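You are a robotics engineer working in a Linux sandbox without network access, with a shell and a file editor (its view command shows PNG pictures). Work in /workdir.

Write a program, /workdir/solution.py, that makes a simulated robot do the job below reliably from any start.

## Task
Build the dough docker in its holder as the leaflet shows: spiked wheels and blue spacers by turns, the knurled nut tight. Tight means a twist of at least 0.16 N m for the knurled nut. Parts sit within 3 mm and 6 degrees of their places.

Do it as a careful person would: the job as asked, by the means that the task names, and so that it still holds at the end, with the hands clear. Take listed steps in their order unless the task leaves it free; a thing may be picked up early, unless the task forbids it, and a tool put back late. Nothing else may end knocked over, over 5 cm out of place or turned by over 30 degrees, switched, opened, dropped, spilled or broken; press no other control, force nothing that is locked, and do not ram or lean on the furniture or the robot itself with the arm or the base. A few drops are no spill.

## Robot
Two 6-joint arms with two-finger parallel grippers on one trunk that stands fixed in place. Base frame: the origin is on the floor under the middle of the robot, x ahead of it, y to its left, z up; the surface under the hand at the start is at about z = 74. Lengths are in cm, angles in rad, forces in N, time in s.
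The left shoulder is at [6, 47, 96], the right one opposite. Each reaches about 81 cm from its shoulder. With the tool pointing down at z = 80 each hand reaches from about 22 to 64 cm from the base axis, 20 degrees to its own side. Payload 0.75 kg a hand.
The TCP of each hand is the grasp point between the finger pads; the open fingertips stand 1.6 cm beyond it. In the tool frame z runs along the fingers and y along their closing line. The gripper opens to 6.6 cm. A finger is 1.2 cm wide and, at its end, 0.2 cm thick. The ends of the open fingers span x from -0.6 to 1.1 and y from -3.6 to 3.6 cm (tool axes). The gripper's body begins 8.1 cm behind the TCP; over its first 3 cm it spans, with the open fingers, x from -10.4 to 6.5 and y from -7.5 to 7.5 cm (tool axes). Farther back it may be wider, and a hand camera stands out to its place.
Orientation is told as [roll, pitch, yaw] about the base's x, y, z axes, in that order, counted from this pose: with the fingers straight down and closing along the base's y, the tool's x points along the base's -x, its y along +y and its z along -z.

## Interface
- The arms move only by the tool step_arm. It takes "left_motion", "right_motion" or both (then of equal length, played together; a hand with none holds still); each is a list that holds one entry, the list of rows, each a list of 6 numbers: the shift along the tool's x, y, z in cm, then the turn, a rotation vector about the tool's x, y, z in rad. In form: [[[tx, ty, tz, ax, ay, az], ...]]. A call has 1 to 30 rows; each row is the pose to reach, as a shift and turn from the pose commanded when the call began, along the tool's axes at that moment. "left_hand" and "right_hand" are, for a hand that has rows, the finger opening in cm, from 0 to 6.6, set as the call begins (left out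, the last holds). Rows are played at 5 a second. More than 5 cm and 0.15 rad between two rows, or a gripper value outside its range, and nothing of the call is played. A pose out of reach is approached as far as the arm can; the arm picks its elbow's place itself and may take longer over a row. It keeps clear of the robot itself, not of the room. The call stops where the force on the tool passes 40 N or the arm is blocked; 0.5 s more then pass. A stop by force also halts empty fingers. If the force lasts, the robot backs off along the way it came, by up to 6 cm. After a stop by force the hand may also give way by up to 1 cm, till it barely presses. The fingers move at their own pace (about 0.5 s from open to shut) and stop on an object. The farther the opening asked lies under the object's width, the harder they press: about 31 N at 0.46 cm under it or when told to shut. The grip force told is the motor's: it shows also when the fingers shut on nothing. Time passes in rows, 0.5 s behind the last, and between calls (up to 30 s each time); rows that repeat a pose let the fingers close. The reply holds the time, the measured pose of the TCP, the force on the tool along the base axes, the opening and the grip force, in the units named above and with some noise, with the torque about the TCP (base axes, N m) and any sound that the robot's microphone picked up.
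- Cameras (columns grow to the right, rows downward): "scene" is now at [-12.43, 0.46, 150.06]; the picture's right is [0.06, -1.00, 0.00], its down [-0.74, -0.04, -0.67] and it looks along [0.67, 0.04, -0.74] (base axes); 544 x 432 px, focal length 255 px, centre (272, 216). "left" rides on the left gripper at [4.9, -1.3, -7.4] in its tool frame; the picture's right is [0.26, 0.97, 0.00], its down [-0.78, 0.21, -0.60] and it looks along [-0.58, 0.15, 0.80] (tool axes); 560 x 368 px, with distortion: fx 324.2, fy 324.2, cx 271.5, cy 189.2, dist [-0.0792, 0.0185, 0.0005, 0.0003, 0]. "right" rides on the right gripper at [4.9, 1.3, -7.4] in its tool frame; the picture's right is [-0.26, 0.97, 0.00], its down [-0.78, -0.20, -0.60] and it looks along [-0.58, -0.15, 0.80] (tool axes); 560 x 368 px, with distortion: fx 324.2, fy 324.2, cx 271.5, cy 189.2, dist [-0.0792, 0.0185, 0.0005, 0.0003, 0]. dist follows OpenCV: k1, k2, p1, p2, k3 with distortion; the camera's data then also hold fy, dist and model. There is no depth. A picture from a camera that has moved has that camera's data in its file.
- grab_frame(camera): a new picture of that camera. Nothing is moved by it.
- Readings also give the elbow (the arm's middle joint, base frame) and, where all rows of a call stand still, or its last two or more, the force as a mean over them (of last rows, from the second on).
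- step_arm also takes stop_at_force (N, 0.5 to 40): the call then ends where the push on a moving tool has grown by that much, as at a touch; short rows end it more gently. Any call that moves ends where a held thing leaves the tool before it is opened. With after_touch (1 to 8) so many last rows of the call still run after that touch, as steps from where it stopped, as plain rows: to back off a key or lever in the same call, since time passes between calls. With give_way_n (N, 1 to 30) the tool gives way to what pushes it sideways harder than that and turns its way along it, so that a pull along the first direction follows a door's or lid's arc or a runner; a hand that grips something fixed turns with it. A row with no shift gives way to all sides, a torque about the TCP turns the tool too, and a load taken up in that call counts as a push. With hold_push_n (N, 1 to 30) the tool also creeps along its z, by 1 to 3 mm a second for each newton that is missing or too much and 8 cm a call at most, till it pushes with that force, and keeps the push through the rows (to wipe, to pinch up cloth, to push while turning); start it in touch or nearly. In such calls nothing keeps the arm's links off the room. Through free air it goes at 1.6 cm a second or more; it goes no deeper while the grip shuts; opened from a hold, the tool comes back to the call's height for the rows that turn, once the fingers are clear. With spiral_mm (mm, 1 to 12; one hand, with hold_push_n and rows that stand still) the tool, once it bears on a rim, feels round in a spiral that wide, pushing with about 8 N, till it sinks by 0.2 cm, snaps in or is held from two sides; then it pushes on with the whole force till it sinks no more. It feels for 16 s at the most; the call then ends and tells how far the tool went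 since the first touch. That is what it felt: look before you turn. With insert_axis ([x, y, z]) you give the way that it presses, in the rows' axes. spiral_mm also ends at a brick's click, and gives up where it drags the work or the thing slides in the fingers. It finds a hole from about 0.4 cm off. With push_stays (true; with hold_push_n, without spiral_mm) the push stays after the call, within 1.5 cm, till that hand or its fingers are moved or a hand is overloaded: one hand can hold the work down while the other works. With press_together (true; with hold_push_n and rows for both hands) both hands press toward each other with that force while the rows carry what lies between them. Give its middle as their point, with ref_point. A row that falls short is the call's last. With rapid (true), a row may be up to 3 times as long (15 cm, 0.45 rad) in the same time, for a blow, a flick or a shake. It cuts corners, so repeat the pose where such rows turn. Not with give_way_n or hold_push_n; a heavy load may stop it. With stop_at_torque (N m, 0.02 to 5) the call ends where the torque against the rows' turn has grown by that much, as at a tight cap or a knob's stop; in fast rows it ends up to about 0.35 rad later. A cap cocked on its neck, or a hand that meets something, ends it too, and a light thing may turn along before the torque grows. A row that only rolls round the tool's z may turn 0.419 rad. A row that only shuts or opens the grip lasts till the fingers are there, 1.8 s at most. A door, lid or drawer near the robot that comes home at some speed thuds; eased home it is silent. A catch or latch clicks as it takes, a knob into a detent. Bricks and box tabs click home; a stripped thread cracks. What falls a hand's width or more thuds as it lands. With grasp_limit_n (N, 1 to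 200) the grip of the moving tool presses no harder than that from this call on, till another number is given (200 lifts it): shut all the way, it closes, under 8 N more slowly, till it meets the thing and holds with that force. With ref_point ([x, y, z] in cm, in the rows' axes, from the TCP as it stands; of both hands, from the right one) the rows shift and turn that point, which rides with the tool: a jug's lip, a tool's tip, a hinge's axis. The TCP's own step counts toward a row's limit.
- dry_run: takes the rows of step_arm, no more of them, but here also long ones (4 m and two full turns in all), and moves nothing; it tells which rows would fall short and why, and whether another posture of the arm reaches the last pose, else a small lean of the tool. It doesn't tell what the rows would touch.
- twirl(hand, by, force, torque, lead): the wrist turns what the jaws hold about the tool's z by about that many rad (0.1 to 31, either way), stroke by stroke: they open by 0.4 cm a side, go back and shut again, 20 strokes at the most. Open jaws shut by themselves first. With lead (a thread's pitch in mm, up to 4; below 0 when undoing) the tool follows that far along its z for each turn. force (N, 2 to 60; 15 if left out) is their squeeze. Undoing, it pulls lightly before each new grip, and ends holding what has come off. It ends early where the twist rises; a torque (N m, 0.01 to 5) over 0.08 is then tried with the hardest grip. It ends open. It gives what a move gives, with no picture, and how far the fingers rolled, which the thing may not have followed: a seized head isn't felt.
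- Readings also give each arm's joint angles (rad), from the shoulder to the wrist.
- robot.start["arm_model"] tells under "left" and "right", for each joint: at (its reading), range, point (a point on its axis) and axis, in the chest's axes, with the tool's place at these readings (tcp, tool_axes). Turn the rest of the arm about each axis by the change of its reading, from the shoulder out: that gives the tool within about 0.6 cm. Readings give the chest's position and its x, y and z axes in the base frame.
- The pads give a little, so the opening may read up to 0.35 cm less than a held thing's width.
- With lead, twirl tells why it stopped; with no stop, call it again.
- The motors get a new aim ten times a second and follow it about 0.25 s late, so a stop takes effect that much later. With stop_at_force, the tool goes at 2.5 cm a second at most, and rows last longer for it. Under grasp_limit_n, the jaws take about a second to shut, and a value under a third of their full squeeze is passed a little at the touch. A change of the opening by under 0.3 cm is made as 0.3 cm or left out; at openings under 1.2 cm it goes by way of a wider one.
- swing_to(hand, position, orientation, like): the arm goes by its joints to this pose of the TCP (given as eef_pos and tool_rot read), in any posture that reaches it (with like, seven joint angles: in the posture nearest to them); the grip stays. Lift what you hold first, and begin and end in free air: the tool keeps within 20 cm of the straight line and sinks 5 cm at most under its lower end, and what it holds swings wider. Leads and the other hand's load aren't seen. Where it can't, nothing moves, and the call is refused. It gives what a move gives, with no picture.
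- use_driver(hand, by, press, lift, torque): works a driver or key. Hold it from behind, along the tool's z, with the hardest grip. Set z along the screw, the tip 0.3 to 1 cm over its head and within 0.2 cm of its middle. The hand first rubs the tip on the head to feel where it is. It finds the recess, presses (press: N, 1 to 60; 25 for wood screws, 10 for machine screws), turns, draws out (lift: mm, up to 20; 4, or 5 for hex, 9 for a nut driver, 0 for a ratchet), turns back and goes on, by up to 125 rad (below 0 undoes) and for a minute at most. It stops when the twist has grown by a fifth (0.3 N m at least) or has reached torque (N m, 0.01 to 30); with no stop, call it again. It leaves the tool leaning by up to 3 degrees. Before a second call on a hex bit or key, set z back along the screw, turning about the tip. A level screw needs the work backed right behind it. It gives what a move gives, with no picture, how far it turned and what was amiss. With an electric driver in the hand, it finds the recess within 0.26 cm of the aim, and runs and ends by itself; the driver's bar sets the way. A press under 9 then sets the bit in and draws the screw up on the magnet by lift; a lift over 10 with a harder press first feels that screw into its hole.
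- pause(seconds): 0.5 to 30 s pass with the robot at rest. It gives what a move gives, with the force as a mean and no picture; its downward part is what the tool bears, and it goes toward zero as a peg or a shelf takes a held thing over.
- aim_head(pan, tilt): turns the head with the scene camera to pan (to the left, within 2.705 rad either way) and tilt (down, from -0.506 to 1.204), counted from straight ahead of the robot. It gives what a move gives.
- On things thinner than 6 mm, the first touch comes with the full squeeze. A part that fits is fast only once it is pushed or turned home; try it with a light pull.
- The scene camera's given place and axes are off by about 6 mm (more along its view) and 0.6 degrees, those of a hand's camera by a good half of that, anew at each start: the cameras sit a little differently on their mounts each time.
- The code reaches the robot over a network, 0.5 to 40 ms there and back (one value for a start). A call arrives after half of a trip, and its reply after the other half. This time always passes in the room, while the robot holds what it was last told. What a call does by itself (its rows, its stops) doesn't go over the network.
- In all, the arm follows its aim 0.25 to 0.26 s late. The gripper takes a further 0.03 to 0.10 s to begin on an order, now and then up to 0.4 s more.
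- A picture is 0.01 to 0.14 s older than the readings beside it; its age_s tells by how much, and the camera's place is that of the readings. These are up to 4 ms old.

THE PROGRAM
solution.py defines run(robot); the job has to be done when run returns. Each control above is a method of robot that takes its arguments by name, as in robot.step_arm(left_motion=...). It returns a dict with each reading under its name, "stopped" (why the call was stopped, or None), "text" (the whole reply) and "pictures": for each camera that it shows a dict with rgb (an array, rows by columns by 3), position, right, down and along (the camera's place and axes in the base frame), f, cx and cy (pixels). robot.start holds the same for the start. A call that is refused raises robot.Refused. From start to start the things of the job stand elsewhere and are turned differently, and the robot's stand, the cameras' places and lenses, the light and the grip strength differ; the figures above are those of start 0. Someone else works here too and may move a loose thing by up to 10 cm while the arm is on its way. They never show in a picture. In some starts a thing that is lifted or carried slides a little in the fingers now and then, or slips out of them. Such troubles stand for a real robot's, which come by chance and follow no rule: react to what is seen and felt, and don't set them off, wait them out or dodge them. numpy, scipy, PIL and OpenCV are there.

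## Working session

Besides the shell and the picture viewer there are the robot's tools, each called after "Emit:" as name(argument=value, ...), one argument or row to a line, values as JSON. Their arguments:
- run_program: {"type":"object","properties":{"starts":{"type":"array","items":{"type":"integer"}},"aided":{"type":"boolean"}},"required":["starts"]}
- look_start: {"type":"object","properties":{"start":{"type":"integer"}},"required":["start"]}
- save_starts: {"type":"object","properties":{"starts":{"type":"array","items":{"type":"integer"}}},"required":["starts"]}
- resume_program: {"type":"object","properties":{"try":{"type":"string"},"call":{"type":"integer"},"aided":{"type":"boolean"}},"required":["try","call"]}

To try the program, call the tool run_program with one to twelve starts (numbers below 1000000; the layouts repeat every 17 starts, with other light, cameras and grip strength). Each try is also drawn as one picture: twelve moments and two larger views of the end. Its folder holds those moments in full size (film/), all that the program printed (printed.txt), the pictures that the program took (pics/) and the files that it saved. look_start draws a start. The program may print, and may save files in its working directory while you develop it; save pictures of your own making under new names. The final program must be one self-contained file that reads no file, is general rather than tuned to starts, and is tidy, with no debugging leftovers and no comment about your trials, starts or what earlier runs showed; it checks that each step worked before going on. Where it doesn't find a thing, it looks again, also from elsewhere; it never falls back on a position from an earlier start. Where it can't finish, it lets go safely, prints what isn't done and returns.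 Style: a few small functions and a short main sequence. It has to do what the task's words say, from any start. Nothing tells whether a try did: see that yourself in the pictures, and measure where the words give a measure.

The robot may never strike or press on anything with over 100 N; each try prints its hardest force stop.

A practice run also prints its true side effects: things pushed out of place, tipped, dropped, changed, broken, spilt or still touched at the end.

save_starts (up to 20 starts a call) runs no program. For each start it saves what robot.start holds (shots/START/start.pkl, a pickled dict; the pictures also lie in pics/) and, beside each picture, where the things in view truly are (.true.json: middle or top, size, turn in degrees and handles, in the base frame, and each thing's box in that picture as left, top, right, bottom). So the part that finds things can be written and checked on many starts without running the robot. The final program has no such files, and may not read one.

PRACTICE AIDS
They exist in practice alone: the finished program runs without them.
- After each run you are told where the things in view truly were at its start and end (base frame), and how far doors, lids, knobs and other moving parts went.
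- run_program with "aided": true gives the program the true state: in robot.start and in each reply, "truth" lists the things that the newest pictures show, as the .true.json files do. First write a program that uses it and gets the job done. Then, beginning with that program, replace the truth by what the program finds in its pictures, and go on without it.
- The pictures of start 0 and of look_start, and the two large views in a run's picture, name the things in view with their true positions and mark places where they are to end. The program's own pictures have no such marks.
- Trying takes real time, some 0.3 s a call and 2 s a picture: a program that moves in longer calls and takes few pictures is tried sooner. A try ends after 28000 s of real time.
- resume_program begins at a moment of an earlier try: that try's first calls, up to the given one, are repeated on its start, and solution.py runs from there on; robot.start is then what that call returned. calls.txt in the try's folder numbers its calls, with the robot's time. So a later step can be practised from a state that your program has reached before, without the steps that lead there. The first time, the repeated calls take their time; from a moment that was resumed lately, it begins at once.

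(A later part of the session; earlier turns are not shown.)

View /workdir/v/ends067.png

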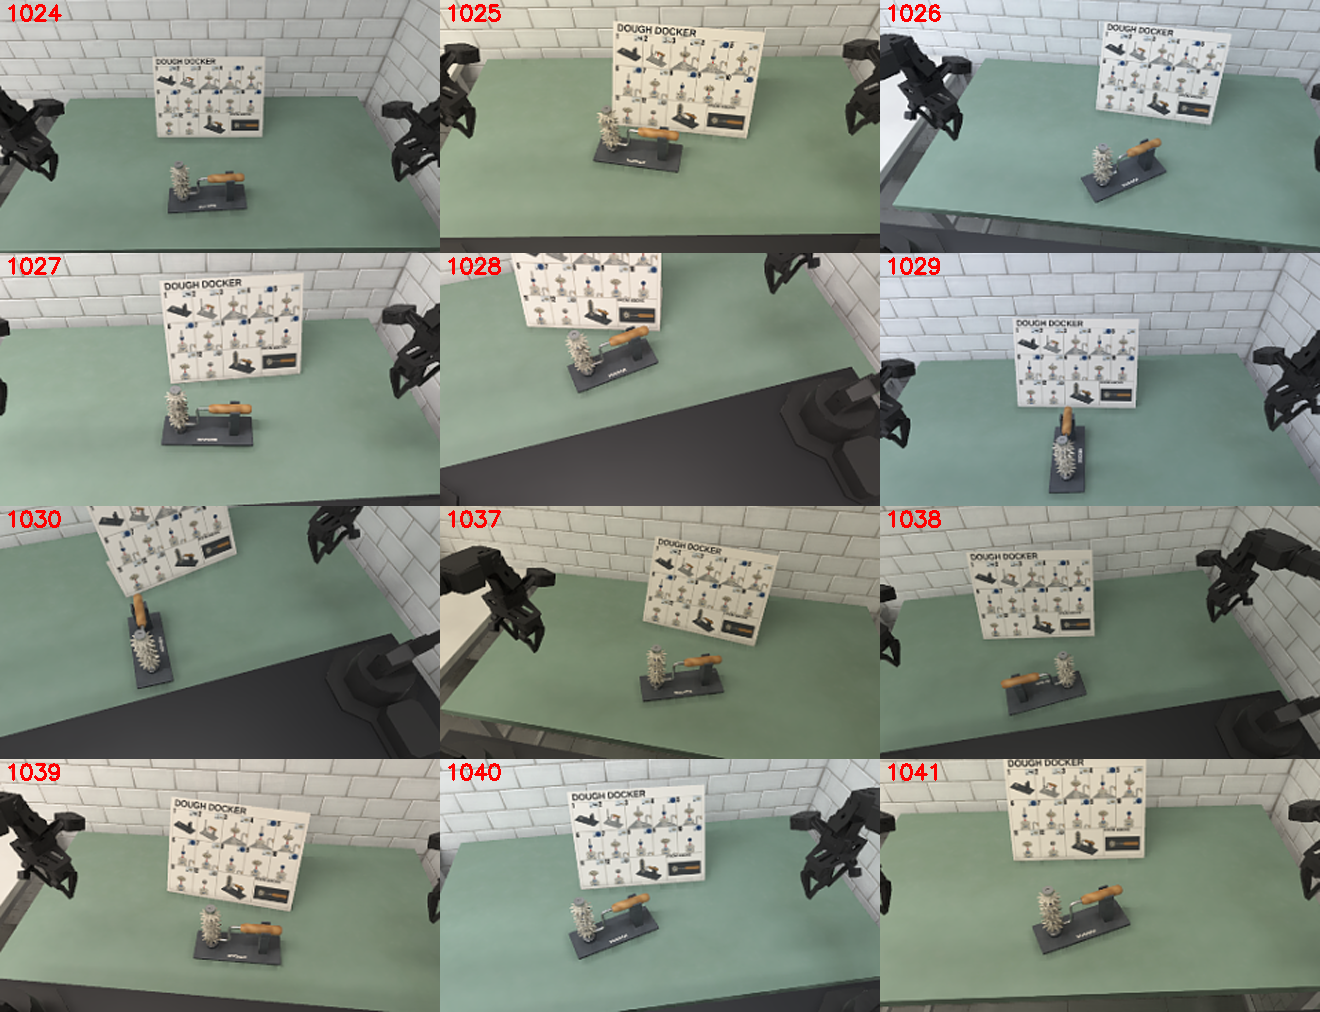

